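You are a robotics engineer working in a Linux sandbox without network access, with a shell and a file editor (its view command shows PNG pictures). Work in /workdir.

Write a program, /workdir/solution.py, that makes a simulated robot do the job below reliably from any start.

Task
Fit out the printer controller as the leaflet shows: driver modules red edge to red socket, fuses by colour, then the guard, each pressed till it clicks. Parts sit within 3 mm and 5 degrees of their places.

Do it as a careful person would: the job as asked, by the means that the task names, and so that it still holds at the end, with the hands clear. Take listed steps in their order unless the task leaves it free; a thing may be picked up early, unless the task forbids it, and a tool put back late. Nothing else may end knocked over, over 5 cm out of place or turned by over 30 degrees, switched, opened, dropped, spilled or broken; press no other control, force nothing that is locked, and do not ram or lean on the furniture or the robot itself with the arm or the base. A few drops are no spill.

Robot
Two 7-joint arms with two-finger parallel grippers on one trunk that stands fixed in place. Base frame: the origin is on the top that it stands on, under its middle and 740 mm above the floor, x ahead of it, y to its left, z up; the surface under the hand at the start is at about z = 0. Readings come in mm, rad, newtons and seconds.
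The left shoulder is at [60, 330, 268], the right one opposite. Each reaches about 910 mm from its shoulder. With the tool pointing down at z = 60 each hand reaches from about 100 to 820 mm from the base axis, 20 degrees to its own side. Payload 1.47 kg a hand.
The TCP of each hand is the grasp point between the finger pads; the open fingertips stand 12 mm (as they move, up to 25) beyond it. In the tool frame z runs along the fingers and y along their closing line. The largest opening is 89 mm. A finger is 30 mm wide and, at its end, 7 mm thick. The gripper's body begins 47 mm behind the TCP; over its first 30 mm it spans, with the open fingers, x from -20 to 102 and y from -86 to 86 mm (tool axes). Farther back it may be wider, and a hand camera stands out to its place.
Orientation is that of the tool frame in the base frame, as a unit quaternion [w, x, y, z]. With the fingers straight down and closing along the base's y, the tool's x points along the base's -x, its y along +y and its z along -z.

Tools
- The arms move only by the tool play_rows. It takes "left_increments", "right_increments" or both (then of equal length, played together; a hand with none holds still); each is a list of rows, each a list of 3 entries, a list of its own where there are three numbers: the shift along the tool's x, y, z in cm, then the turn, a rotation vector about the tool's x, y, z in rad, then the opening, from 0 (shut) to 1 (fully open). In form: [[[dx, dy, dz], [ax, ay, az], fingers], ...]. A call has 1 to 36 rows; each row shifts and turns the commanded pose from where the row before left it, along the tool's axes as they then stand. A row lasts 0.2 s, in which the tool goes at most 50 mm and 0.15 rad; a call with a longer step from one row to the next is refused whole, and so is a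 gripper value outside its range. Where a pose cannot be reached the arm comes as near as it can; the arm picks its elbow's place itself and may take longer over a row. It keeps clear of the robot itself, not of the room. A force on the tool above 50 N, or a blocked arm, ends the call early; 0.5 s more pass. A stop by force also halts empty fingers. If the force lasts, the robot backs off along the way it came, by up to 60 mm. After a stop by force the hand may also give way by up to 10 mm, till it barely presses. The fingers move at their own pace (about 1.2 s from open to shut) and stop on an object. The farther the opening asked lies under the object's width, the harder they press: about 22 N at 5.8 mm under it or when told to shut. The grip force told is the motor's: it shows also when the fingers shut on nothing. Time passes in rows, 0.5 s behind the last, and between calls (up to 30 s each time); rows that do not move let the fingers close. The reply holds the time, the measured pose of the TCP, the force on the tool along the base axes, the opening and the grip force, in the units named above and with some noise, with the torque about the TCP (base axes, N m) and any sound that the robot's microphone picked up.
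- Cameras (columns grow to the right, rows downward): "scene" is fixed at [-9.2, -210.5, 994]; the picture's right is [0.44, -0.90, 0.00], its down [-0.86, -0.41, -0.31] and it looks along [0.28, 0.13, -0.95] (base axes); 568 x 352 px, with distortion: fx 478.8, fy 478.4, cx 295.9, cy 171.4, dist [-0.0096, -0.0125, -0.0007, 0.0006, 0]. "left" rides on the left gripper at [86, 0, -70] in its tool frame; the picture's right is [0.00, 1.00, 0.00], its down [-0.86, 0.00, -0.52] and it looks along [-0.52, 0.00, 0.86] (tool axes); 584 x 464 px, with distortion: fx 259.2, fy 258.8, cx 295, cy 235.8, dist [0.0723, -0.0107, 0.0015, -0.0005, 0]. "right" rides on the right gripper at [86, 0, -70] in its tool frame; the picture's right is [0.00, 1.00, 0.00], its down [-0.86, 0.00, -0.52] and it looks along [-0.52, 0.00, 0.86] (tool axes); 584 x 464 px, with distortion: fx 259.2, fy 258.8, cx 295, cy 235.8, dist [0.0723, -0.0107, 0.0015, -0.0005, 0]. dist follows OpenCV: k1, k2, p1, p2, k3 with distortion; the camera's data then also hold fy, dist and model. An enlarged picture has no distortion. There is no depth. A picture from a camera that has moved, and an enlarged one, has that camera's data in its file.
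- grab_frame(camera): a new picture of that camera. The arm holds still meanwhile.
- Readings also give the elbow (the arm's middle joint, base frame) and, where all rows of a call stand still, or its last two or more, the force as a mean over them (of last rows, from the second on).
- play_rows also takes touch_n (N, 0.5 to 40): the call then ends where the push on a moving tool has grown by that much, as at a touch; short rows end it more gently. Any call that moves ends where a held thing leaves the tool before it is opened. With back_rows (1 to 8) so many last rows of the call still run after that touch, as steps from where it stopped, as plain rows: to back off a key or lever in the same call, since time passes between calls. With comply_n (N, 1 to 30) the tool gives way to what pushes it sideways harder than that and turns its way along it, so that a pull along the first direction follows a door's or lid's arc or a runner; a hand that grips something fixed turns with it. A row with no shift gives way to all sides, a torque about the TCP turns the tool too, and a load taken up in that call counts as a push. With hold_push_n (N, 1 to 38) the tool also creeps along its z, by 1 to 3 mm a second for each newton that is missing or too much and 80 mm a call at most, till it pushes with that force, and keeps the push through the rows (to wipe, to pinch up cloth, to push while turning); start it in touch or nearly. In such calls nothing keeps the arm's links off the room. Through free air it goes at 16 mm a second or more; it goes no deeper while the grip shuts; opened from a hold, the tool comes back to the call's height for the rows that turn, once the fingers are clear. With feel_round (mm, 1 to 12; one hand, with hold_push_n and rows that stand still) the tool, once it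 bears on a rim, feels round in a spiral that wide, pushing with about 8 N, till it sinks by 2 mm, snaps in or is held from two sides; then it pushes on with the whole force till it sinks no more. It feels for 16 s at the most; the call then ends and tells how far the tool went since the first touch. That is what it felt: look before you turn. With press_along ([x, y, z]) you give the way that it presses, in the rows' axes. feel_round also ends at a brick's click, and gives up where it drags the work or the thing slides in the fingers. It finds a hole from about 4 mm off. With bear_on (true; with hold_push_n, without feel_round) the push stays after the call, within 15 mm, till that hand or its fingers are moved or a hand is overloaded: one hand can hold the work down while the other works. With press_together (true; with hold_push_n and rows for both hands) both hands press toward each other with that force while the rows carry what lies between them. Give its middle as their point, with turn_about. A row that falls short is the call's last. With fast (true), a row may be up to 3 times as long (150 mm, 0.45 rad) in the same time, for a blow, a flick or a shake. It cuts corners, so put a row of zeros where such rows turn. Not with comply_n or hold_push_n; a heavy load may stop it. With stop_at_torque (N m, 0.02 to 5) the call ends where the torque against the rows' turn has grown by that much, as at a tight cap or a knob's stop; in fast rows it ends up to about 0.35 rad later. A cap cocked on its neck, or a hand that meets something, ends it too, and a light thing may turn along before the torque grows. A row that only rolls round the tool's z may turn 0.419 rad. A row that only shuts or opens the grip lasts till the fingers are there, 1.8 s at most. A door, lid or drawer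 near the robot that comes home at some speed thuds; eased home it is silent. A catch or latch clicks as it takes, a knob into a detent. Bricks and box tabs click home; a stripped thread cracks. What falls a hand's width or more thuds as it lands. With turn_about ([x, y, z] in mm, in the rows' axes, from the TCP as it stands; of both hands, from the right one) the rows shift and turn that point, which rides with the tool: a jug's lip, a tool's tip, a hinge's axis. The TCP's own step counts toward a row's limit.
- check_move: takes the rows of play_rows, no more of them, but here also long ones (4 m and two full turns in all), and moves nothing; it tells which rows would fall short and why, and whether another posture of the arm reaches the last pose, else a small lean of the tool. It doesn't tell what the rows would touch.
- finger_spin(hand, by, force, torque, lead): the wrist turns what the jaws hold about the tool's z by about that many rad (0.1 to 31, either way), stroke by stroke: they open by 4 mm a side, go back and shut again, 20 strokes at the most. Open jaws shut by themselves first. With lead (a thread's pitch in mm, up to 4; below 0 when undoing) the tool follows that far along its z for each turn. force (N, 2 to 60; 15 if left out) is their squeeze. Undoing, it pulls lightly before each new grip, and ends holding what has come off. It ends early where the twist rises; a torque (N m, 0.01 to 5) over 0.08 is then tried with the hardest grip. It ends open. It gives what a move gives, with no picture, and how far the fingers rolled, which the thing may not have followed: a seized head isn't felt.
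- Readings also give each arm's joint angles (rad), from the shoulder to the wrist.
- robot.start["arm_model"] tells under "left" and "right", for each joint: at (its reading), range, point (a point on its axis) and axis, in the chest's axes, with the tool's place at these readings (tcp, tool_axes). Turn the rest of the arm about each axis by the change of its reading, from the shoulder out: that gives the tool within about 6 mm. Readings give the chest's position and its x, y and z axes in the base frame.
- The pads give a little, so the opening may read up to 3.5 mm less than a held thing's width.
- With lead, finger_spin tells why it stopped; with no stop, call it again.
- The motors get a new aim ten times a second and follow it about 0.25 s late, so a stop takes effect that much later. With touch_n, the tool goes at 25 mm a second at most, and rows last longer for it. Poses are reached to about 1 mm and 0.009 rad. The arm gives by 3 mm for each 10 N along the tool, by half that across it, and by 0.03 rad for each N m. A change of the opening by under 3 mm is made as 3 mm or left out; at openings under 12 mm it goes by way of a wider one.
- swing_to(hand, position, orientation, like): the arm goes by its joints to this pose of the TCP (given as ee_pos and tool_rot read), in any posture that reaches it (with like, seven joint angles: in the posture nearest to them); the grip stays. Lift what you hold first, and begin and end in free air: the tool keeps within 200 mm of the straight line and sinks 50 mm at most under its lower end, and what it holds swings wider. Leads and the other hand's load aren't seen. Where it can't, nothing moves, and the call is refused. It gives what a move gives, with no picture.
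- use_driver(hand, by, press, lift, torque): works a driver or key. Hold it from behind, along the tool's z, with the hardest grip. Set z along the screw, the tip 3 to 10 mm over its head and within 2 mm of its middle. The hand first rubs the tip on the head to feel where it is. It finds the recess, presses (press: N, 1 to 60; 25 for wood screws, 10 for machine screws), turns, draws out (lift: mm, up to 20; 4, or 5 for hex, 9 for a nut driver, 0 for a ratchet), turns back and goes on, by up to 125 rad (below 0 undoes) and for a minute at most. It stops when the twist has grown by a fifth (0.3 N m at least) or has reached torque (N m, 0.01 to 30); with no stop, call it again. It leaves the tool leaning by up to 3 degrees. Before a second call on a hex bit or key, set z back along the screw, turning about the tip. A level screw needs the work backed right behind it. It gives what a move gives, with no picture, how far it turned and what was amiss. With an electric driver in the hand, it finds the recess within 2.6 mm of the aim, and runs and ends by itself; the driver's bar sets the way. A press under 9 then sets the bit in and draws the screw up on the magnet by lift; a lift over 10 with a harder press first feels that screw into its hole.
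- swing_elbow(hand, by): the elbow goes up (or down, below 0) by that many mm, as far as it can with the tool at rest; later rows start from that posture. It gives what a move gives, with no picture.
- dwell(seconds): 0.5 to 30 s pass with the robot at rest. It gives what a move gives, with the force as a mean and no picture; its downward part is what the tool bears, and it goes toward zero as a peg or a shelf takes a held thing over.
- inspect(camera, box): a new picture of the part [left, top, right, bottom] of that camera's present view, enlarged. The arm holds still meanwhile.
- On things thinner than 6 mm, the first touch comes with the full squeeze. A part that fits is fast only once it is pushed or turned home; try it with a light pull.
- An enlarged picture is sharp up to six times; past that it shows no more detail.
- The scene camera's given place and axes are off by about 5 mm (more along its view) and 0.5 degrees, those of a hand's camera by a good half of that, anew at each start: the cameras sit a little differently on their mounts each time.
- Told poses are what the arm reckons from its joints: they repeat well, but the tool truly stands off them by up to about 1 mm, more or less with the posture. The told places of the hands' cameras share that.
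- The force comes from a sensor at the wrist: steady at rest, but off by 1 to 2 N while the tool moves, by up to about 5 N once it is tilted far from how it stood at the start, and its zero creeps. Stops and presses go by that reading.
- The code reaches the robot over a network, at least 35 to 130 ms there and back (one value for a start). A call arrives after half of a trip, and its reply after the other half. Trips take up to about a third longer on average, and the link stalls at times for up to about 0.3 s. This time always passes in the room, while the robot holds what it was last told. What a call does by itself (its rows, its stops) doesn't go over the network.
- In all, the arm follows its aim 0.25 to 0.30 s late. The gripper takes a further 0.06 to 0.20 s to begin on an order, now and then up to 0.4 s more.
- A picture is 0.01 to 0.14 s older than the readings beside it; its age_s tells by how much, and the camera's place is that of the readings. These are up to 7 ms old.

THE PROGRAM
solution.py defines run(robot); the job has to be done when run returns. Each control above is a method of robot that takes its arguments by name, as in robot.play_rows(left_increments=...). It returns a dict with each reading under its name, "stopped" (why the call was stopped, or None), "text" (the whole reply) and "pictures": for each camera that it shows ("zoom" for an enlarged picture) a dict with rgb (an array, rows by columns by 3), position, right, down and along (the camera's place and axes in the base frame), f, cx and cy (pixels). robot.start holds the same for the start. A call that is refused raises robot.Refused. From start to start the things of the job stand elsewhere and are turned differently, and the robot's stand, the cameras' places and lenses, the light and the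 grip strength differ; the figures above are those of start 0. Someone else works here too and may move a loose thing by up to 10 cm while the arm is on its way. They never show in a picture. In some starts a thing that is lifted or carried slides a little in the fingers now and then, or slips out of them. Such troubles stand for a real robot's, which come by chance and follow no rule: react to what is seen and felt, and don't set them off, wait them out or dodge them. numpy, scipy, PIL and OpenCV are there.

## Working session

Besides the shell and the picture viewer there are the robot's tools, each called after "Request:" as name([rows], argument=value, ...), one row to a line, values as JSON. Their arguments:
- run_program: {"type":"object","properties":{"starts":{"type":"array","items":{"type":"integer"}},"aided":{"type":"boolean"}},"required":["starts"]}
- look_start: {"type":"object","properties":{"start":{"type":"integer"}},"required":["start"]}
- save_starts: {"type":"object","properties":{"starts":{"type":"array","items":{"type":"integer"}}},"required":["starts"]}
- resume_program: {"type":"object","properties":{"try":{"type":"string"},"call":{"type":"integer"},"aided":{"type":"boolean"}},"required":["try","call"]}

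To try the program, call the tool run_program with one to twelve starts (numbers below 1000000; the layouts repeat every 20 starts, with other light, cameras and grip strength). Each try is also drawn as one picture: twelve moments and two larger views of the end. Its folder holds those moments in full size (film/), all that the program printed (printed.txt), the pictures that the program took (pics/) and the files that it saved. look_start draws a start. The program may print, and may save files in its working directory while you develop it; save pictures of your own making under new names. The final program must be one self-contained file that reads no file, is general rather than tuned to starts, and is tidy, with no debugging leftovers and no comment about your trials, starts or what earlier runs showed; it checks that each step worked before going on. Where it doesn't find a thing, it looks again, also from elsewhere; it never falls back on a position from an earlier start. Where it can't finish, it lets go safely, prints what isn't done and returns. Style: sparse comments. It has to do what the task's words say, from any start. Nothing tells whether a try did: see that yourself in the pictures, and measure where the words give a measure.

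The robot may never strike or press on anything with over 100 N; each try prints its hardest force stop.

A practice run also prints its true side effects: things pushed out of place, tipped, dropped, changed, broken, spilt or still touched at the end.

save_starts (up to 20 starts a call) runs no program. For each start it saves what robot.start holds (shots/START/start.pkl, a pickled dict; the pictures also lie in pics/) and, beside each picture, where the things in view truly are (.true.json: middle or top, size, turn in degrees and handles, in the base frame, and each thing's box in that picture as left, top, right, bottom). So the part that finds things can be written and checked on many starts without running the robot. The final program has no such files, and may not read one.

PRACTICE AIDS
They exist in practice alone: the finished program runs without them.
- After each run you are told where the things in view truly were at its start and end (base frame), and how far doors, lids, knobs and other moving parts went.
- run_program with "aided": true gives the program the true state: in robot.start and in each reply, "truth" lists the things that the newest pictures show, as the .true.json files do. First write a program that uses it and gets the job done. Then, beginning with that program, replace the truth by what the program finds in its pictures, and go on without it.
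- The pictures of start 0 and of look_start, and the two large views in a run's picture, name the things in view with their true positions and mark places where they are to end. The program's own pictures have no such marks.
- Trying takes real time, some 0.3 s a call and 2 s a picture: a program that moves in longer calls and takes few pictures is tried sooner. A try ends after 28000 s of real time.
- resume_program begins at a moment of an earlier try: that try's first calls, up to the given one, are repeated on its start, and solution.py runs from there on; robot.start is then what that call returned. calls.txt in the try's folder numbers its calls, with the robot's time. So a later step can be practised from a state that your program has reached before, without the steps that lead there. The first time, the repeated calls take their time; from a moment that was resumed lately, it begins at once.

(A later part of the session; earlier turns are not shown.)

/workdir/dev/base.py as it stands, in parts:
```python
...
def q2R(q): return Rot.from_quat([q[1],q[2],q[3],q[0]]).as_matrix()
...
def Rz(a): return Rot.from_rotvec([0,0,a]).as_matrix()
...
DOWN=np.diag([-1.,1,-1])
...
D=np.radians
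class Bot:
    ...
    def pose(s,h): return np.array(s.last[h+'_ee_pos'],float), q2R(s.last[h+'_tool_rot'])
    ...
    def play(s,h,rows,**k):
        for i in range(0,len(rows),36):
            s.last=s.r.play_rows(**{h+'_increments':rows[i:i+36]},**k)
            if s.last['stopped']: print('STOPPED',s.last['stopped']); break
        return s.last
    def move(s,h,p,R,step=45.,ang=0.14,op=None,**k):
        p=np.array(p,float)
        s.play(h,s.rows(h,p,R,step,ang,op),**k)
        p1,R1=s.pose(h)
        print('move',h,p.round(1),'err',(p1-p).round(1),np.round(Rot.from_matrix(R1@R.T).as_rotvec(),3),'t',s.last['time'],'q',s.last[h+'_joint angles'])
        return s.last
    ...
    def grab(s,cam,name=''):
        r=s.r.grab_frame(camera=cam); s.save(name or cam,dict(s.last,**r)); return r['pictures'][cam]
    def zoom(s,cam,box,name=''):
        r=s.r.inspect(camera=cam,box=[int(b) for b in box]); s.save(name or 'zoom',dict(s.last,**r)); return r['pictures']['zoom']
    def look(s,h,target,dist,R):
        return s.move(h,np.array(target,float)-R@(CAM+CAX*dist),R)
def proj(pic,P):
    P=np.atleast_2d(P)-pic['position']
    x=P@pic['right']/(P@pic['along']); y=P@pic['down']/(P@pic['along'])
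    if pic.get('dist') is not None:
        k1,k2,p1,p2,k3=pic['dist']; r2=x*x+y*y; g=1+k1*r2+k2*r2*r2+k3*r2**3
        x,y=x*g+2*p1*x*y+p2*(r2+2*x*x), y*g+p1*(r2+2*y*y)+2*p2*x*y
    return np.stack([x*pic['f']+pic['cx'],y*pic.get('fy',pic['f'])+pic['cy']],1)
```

```bash
cd /workdir
cat dev/base.py > solution.py; cat >> solution.py <<'EOF'
def run(robot):
    b=Bot(robot)
    T=robot.start['truth']
    def find(n): return [t for t in T if t['name']==n]
    def cam(h):
        p,R=b.pose(h); q=robot.start['pictures'][h]
        p0,R0=np.array(robot.start[h+'_ee_pos']),q2R(robot.start[h+'_tool_rot'])
        M=R@R0.T
        return dict(q,position=p+M@(q['position']-p0),right=M@q['right'],down=M@q['down'],along=M@q['along'])
    def settle(h): b.play(h,[[[0,0,0],[0,0,0],b.open[h]]]*3)
    def zz(h,P,k,name):
        u=proj(cam(h),np.array(P,float))[0]; w=292/k; hh=232/k
        x=np.clip(u[0],w,584-w); y=np.clip(u[1],hh,464-hh)
        b.zoom(h,[x-w,y-hh,x+w,y+hh],name)
    pickle.dump(robot.start,open('start.pkl','wb'))
    for h in ('left','right'):
        p,R=b.pose(h); b.move(h,[p[0]-20,p[1],max(p[2],320)],DOWN)
    b.move('right',[290,-400,320],DOWN)
    b.move('left',[270,0,320],DOWN); settle('left')
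    b.grab('right','rfull'); b.grab('left','lfull')
    b.zoom('left',[60,20,350,250],'sur'); b.zoom('left',[230,20,520,250],'sur')
    L=find('controller leaflet')[0]
    b.zoom('scene',[150,0,568,260],'scene')
    G=find('board guard')[0]; g=np.array(G['centre'])
    b.look('right',g,230,DOWN); settle('right')
    zz('right',g,1.7,'guard'); zz('right',g,6,'handle')
    b.move('right',[290,-450,320],DOWN)
    C=find('printer controller')[0]; c=np.array(C['centre']); Rc=Rz(D(C['yaw']))
    b.look('left',c,220,DOWN); settle('left')
    zz('left',c,2,'ctl')
    zz('left',np.array(L['centre'])+[-30,0,-50],1.2,'leaf')
    b.look('left',c,220,Rz(D(90))@DOWN); settle('left')
    zz('left',c,2,'ctl')
    b.move('left',[260,0,220],Rz(D(90))@DOWN)
    for yaw in (90,0):
        for t in T:
            if 'driver' in t['name'] or 'fuse' in t['name']:
                b.look('left',np.array(t['centre'])+[0,0,0],190,Rz(D(yaw))@DOWN); settle('left')
                zz('left',t['centre'],6,'part')
EOF
sed -i "s/^        print('move'.*$/        if np.linalg.norm(p1-p)>3: print('short',h,p,p1)/" solution.py
```

```text
(no output)
```

Request:
run_program(starts=[21,22,23,24,25,26,27,28,29,30], aided=true)

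```text
start 21: the program ran to its end; ended at 57 s after 59 calls; force stops 0; side effects: none; picture: runs/005_start21/film.png
truly, at the start (base frame, mm): printer controller middle [227.0, -151.0, 40.0], turned 3.0 degrees; blue driver module middle [255.0, 95.0, 22.0], turned -90.0 degrees; blue driver module middle [220.0, -13.0, 12.0], turned -49.0 degrees; blue driver module middle [255.0, 35.0, 22.0], turned -90.0 degrees; gold driver module middle [212.0, 59.0, 16.0], turned 162.0 degrees; red blade fuse middle [328.0, 41.0, 2.0], turned -7.0 degrees; blue blade fuse middle [299.0, 142.0, 2.0], turned 97.0 degrees; board guard middle [221.0, -416.0, 20.0], turned 81.0 degrees; controller leaflet middle [473.0, -85.0, 133.0], turned -85.0 degrees; module board middle [240.0, 65.0, 10.0], turned -90.0 degrees; guard board middle [240.0, -395.0, 5.0], turned -70.0 degrees
truly, at the end (base frame, mm): printer controller middle [227.0, -151.0, 40.0], turned 3.0 degrees; blue driver module middle [255.0, 95.0, 22.0], turned -90.0 degrees; blue driver module middle [220.0, -13.0, 12.0], turned -49.0 degrees; blue driver module middle [255.0, 35.0, 22.0], turned -90.0 degrees; gold driver module middle [212.0, 59.0, 16.0], turned 162.0 degrees; red blade fuse middle [328.0, 41.0, 2.0], turned -7.0 degrees; blue blade fuse middle [299.0, 142.0, 2.0], turned 97.0 degrees; board guard middle [221.0, -416.0, 20.0], turned 81.0 degrees; module board middle [240.0, 65.0, 10.0], turned -90.0 degrees; controller leaflet middle [473.0, -85.0, 133.0], turned -85.0 degrees; guard board middle [240.0, -395.0, 5.0], turned -70.0 degrees

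start 22: the program ran to its end; ended at 60 s after 59 calls; force stops 0; side effects: none; picture: runs/005_start22/film.png
truly, at the start (base frame, mm): printer controller middle [277.0, -72.0, 40.0], turned 168.0 degrees; blue driver module middle [332.0, 180.0, 16.0], turned -10.0 degrees; blue driver module middle [268.0, 53.0, 16.0], turned 11.0 degrees; blue driver module middle [309.0, 53.0, 16.0], turned 138.0 degrees; gold driver module middle [177.0, 153.0, 7.0], turned -179.0 degrees; red blade fuse middle [355.0, 37.0, 2.0], turned -69.0 degrees; blue blade fuse middle [345.0, 145.0, 20.0], turned -90.0 degrees; board guard middle [248.0, -365.0, 20.0], turned -71.0 degrees; controller leaflet middle [518.0, -217.0, 133.0], turned -89.0 degrees; guard board middle [288.0, -304.0, 5.0], turned -87.0 degrees; module board middle [290.0, 115.0, 10.0], turned -90.0 degrees
truly, at the end (base frame, mm): printer controller middle [277.0, -72.0, 40.0], turned 168.0 degrees; blue driver module middle [332.0, 180.0, 16.0], turned -10.0 degrees; blue driver module middle [268.0, 53.0, 16.0], turned 11.0 degrees; blue driver module middle [309.0, 53.0, 16.0], turned 138.0 degrees; gold driver module middle [177.0, 153.0, 7.0], turned -179.0 degrees; red blade fuse middle [355.0, 37.0, 2.0], turned -69.0 degrees; blue blade fuse middle [345.0, 145.0, 20.0], turned -90.0 degrees; board guard middle [248.0, -365.0, 20.0], turned -71.0 degrees; module board middle [290.0, 115.0, 10.0], turned -90.0 degrees; guard board middle [288.0, -304.0, 5.0], turned -87.0 degrees; controller leaflet middle [518.0, -217.0, 133.0], turned -89.0 degrees
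short right [ 214.86  -365.     146.765] [ 236.8 -374.7  196.8]

start 23: the program ran to its end; ended at 54 s after 59 calls; force stops 0; side effects: none; picture: runs/005_start23/film.png
truly, at the start (base frame, mm): printer controller middle [306.0, -183.0, 40.0], turned 76.0 degrees; blue driver module middle [305.0, 54.0, 22.0], turned -85.0 degrees; blue driver module middle [231.0, -30.0, 16.0], turned 139.0 degrees; blue driver module middle [334.0, -34.0, 16.0], turned 76.0 degrees; gold driver module middle [248.0, 73.0, 16.0], turned -136.0 degrees; red blade fuse middle [351.0, -2.0, 20.0], turned -85.0 degrees; blue blade fuse middle [344.0, 89.0, 11.0], turned 65.0 degrees; board guard middle [288.0, -453.0, 20.0], turned 106.0 degrees; controller leaflet middle [516.0, -227.0, 133.0], turned -87.0 degrees; module board middle [293.0, 23.0, 10.0], turned -85.0 degrees; guard board middle [309.0, -424.0, 5.0], turned -99.0 degrees
truly, at the end (base frame, mm): printer controller middle [306.0, -183.0, 40.0], turned 76.0 degrees; blue driver module middle [305.0, 54.0, 22.0], turned -85.0 degrees; blue driver module middle [231.0, -30.0, 16.0], turned 139.0 degrees; blue driver module middle [334.0, -34.0, 16.0], turned 76.0 degrees; gold driver module middle [248.0, 73.0, 16.0], turned -136.0 degrees; red blade fuse middle [351.0, -2.0, 20.0], turned -85.0 degrees; blue blade fuse middle [344.0, 89.0, 11.0], turned 65.0 degrees; board guard middle [288.0, -453.0, 20.0], turned 106.0 degrees; module board middle [293.0, 23.0, 10.0], turned -85.0 degrees; guard board middle [309.0, -424.0, 5.0], turned -99.0 degrees; controller leaflet middle [516.0, -227.0, 133.0], turned -87.0 degrees

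start 24: the program ran to its end; ended at 57 s after 59 calls; force stops 0; side effects: none; picture: runs/005_start24/film.png
truly, at the start (base frame, mm): printer controller middle [258.0, -156.0, 40.0], turned -175.0 degrees; blue driver module middle [329.0, 73.0, 16.0], turned -178.0 degrees; blue driver module middle [227.0, -12.0, 16.0], turned -172.0 degrees; blue driver module middle [282.0, 29.0, 16.0], turned 112.0 degrees; gold driver module middle [232.0, 80.0, 16.0], turned 110.0 degrees; red blade fuse middle [370.0, -24.0, 2.0], turned 64.0 degrees; blue blade fuse middle [387.0, 28.0, 2.0], turned 4.0 degrees; board guard middle [250.0, -460.0, 20.0], turned 111.0 degrees; controller leaflet middle [487.0, -264.0, 133.0], turned -91.0 degrees; module board middle [282.0, 38.0, 10.0], turned -106.0 degrees; guard board middle [289.0, -407.0, 5.0], turned -95.0 degrees
truly, at the end (base frame, mm): printer controller middle [258.0, -156.0, 40.0], turned -175.0 degrees; blue driver module middle [329.0, 73.0, 16.0], turned -178.0 degrees; blue driver module middle [227.0, -12.0, 16.0], turned -172.0 degrees; blue driver module middle [282.0, 29.0, 16.0], turned 112.0 degrees; gold driver module middle [232.0, 80.0, 16.0], turned 110.0 degrees; red blade fuse middle [370.0, -24.0, 2.0], turned 64.0 degrees; blue blade fuse middle [387.0, 28.0, 2.0], turned 4.0 degrees; board guard middle [250.0, -460.0, 20.0], turned 111.0 degrees; module board middle [282.0, 38.0, 10.0], turned -106.0 degrees; controller leaflet middle [487.0, -264.0, 133.0], turned -91.0 degrees; guard board middle [289.0, -407.0, 5.0], turned -95.0 degrees

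start 25: the program ran to its end; ended at 55 s after 59 calls; force stops 0; side effects: none; picture: runs/005_start25/film.png
truly, at the start (base frame, mm): printer controller middle [219.0, -141.0, 40.0], turned -116.0 degrees; blue driver module middle [243.0, 66.0, 16.0], turned -164.0 degrees; blue driver module middle [205.0, 52.0, 22.0], turned -93.0 degrees; blue driver module middle [262.0, 29.0, 16.0], turned 23.0 degrees; gold driver module middle [209.0, 112.0, 22.0], turned -93.0 degrees; red blade fuse middle [295.0, 47.0, 20.0], turned -93.0 degrees; blue blade fuse middle [315.0, 118.0, 11.0], turned 5.0 degrees; board guard middle [263.0, -475.0, 20.0], turned 165.0 degrees; controller leaflet middle [448.0, -147.0, 133.0], turned -88.0 degrees; module board middle [242.0, 80.0, 10.0], turned -93.0 degrees; guard board middle [245.0, -381.0, 5.0], turned -91.0 degrees
truly, at the end (base frame, mm): printer controller middle [219.0, -141.0, 40.0], turned -116.0 degrees; blue driver module middle [243.0, 66.0, 16.0], turned -164.0 degrees; blue driver module middle [205.0, 52.0, 22.0], turned -93.0 degrees; blue driver module middle [262.0, 29.0, 16.0], turned 23.0 degrees; gold driver module middle [209.0, 112.0, 22.0], turned -93.0 degrees; red blade fuse middle [295.0, 47.0, 20.0], turned -93.0 degrees; blue blade fuse middle [315.0, 118.0, 11.0], turned 5.0 degrees; board guard middle [263.0, -475.0, 20.0], turned 165.0 degrees; module board middle [242.0, 80.0, 10.0], turned -93.0 degrees; controller leaflet middle [448.0, -147.0, 133.0], turned -88.0 degrees; guard board middle [245.0, -381.0, 5.0], turned -91.0 degrees

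start 26: the program ran to its end; ended at 53 s after 59 calls; force stops 0; side effects: none; picture: runs/005_start26/film.png
truly, at the start (base frame, mm): printer controller middle [219.0, -211.0, 40.0], turned -89.0 degrees; blue driver module middle [235.0, 32.0, 16.0], turned 110.0 degrees; blue driver module middle [178.0, -34.0, 16.0], turned -149.0 degrees; blue driver module middle [282.0, -33.0, 16.0], turned -35.0 degrees; gold driver module middle [170.0, 4.0, 16.0], turned -92.0 degrees; red blade fuse middle [311.0, -67.0, 2.0], turned -5.0 degrees; blue blade fuse middle [334.0, 21.0, 2.0], turned -32.0 degrees; board guard middle [257.0, -510.0, 20.0], turned -11.0 degrees; controller leaflet middle [440.0, -208.0, 133.0], turned -92.0 degrees; guard board middle [244.0, -429.0, 5.0], turned -90.0 degrees; module board middle [240.0, 15.0, 10.0], turned -90.0 degrees
truly, at the end (base frame, mm): printer controller middle [219.0, -211.0, 40.0], turned -89.0 degrees; blue driver module middle [235.0, 32.0, 16.0], turned 110.0 degrees; blue driver module middle [178.0, -34.0, 16.0], turned -149.0 degrees; blue driver module middle [282.0, -33.0, 16.0], turned -35.0 degrees; gold driver module middle [170.0, 4.0, 16.0], turned -92.0 degrees; red blade fuse middle [311.0, -67.0, 2.0], turned -5.0 degrees; blue blade fuse middle [334.0, 21.0, 2.0], turned -32.0 degrees; board guard middle [257.0, -510.0, 20.0], turned -11.0 degrees; module board middle [240.0, 15.0, 10.0], turned -90.0 degrees; controller leaflet middle [440.0, -208.0, 133.0], turned -92.0 degrees; guard board middle [244.0, -429.0, 5.0], turned -90.0 degrees
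short left [ 191.04 -211.    158.21] [ 209.8 -158.9  197.6]
short left [ 219.   -238.96  158.21] [ 210.3 -158.6  197.9]

start 27: the program ran to its end; ended at 55 s after 59 calls; force stops 0; side effects: none; picture: runs/005_start27/film.png
truly, at the start (base frame, mm): printer controller middle [226.0, -179.0, 40.0], turned -102.0 degrees; blue driver module middle [228.0, 58.0, 16.0], turned -64.0 degrees; blue driver module middle [166.0, 40.0, 16.0], turned 149.0 degrees; blue driver module middle [242.0, 5.0, 22.0], turned -109.0 degrees; gold driver module middle [163.0, 104.0, 10.0], turned 168.0 degrees; red blade fuse middle [302.0, -26.0, 8.0], turned 15.0 degrees; blue blade fuse middle [316.0, 69.0, 11.0], turned -109.0 degrees; board guard middle [221.0, -489.0, 20.0], turned -148.0 degrees; controller leaflet middle [462.0, -247.0, 133.0], turned -92.0 degrees; module board middle [237.0, 38.0, 10.0], turned -109.0 degrees; guard board middle [243.0, -434.0, 5.0], turned -94.0 degrees
truly, at the end (base frame, mm): printer controller middle [226.0, -179.0, 40.0], turned -102.0 degrees; blue driver module middle [228.0, 58.0, 16.0], turned -64.0 degrees; blue driver module middle [166.0, 40.0, 16.0], turned 149.0 degrees; blue driver module middle [242.0, 5.0, 22.0], turned -109.0 degrees; gold driver module middle [163.0, 104.0, 10.0], turned 168.0 degrees; red blade fuse middle [302.0, -26.0, 8.0], turned 15.0 degrees; blue blade fuse middle [316.0, 69.0, 11.0], turned -109.0 degrees; board guard middle [221.0, -489.0, 20.0], turned -148.0 degrees; module board middle [237.0, 38.0, 10.0], turned -109.0 degrees; guard board middle [243.0, -434.0, 5.0], turned -94.0 degrees; controller leaflet middle [462.0, -247.0, 133.0], turned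 -92.0 degrees

start 28: the program ran to its end; ended at 52 s after 59 calls; force stops 0; side effects: none; picture: runs/005_start28/film.png
truly, at the start (base frame, mm): printer controller middle [292.0, -255.0, 40.0], turned -92.0 degrees; blue driver module middle [317.0, 15.0, 16.0], turned 107.0 degrees; blue driver module middle [252.0, -141.0, 7.0], turned -92.0 degrees; blue driver module middle [278.0, -76.0, 16.0], turned 32.0 degrees; gold driver module middle [244.0, 66.0, 7.0], turned 119.0 degrees; red blade fuse middle [392.0, -56.0, 2.0], turned 96.0 degrees; blue blade fuse middle [345.0, -26.0, 11.0], turned 0.0 degrees; board guard middle [246.0, -576.0, 20.0], turned 151.0 degrees; controller leaflet middle [519.0, -153.0, 133.0], turned -92.0 degrees; guard board middle [310.0, -514.0, 5.0], turned -89.0 degrees; module board middle [290.0, -35.0, 10.0], turned -90.0 degrees
truly, at the end (base frame, mm): printer controller middle [292.0, -255.0, 40.0], turned -92.0 degrees; blue driver module middle [317.0, 15.0, 16.0], turned 107.0 degrees; blue driver module middle [252.0, -141.0, 7.0], turned -92.0 degrees; blue driver module middle [278.0, -76.0, 16.0], turned 32.0 degrees; gold driver module middle [244.0, 66.0, 7.0], turned 119.0 degrees; red blade fuse middle [392.0, -56.0, 2.0], turned 96.0 degrees; blue blade fuse middle [345.0, -26.0, 11.0], turned 0.0 degrees; board guard middle [246.0, -576.0, 20.0], turned 151.0 degrees; module board middle [290.0, -35.0, 10.0], turned -90.0 degrees; controller leaflet middle [519.0, -153.0, 133.0], turned -92.0 degrees; guard board middle [310.0, -514.0, 5.0], turned -89.0 degrees
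short left [ 264.04 -255.    158.21] [ 265.7 -215.7  183.8]
short left [ 292.   -282.96  158.21] [ 264.9 -215.1  183.7]

start 29: the program ran to its end; ended at 53 s after 59 calls; force stops 0; side effects: none; picture: runs/005_start29/film.png
truly, at the start (base frame, mm): printer controller middle [305.0, -81.0, 40.0], turned -95.0 degrees; blue driver module middle [308.0, 147.0, 22.0], turned -91.0 degrees; blue driver module middle [190.0, 88.0, 10.0], turned 173.0 degrees; blue driver module middle [288.0, 68.0, 16.0], turned -175.0 degrees; gold driver module middle [242.0, 121.0, 16.0], turned -134.0 degrees; red blade fuse middle [347.0, 86.0, 20.0], turned -91.0 degrees; blue blade fuse middle [365.0, 178.0, 11.0], turned 83.0 degrees; board guard middle [260.0, -329.0, 20.0], turned -115.0 degrees; controller leaflet middle [514.0, -84.0, 133.0], turned -92.0 degrees; module board middle [293.0, 117.0, 10.0], turned -91.0 degrees; guard board middle [251.0, -352.0, 5.0], turned -111.0 degrees
truly, at the end (base frame, mm): printer controller middle [305.0, -81.0, 40.0], turned -95.0 degrees; blue driver module middle [308.0, 147.0, 22.0], turned -91.0 degrees; blue driver module middle [190.0, 88.0, 10.0], turned 173.0 degrees; blue driver module middle [288.0, 68.0, 16.0], turned -175.0 degrees; gold driver module middle [242.0, 121.0, 16.0], turned -134.0 degrees; red blade fuse middle [347.0, 86.0, 20.0], turned -91.0 degrees; blue blade fuse middle [365.0, 178.0, 11.0], turned 83.0 degrees; board guard middle [260.0, -329.0, 20.0], turned -115.0 degrees; module board middle [293.0, 117.0, 10.0], turned -91.0 degrees; controller leaflet middle [514.0, -84.0, 133.0], turned -92.0 degrees; guard board middle [251.0, -352.0, 5.0], turned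 -111.0 degrees
short right [ 226.86  -329.     146.765] [ 243.8 -349.3  195.1]

start 30: the program crashed; ended at 6 s after 10 calls; force stops 0; side effects: none; picture: runs/005_start30/film.png
truly, at the start (base frame, mm): printer controller middle [203.0, -172.0, 40.0], turned 166.0 degrees; blue driver module middle [246.0, 68.0, 16.0], turned 102.0 degrees; blue driver module middle [151.0, -36.0, 12.0], turned -177.0 degrees; blue driver module middle [258.0, -67.0, 7.0], turned 101.0 degrees; gold driver module middle [153.0, 90.0, 7.0], turned -45.0 degrees; red blade fuse middle [336.0, -54.0, 2.0], turned -113.0 degrees; blue blade fuse middle [337.0, 2.0, 2.0], turned -122.0 degrees; controller leaflet middle [471.0, -169.0, 133.0], turned -85.0 degrees; module board middle [240.0, 15.0, 10.0], turned -90.0 degrees; guard board middle [223.0, -387.0, 5.0], turned -71.0 degrees
truly, at the end (base frame, mm): printer controller middle [203.0, -172.0, 40.0], turned 166.0 degrees; blue driver module middle [246.0, 68.0, 16.0], turned 102.0 degrees; blue driver module middle [151.0, -36.0, 12.0], turned -177.0 degrees; blue driver module middle [258.0, -67.0, 7.0], turned 101.0 degrees; gold driver module middle [153.0, 90.0, 7.0], turned -45.0 degrees; red blade fuse middle [336.0, -54.0, 2.0], turned -113.0 degrees; blue blade fuse middle [337.0, 2.0, 2.0], turned -122.0 degrees; board guard middle [197.0, -478.0, 20.0], turned -134.0 degrees; module board middle [240.0, 15.0, 10.0], turned -90.0 degrees; guard board middle [223.0, -387.0, 5.0], turned -71.0 degrees; controller leaflet middle [471.0, -169.0, 133.0], turned -85.0 degrees
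Traceback (most recent call last):
  File "solution.py", line 76, in run
    G=find('board guard')[0]; g=np.array(G['centre'])
      ~~~~~~~~~~~~~~~~~~~^^^
IndexError: list index out of range
```

```bash
cd /workdir; python3 - <<'EOF'
s=open('solution.py').read()
s=s.replace("    G=find('board guard')[0]","    r=robot.grab_frame(camera='right'); T=list(T)+[t for t in r['truth'] if not find(t['name'])]\n    G=find('board guard')[0]")
s=s.replace("b.move('right',[290,-450,320],DOWN)\n    C","b.move('right',[290,-450,320],DOWN); b.move('right',[200,-700,320],DOWN)\n    C")
s+="""    if robot.start['left_ee_pos'][0]<390:
        print(robot.check_move(left_increments=[[[20,0,0],[0,0,0],1],[[0,0,0],[0,0,2.5],1],[[-90,0,0],[0,0,0],1]]))
"""
open('solution.py','w').write(s)
EOF
```

```text
(no output)
```

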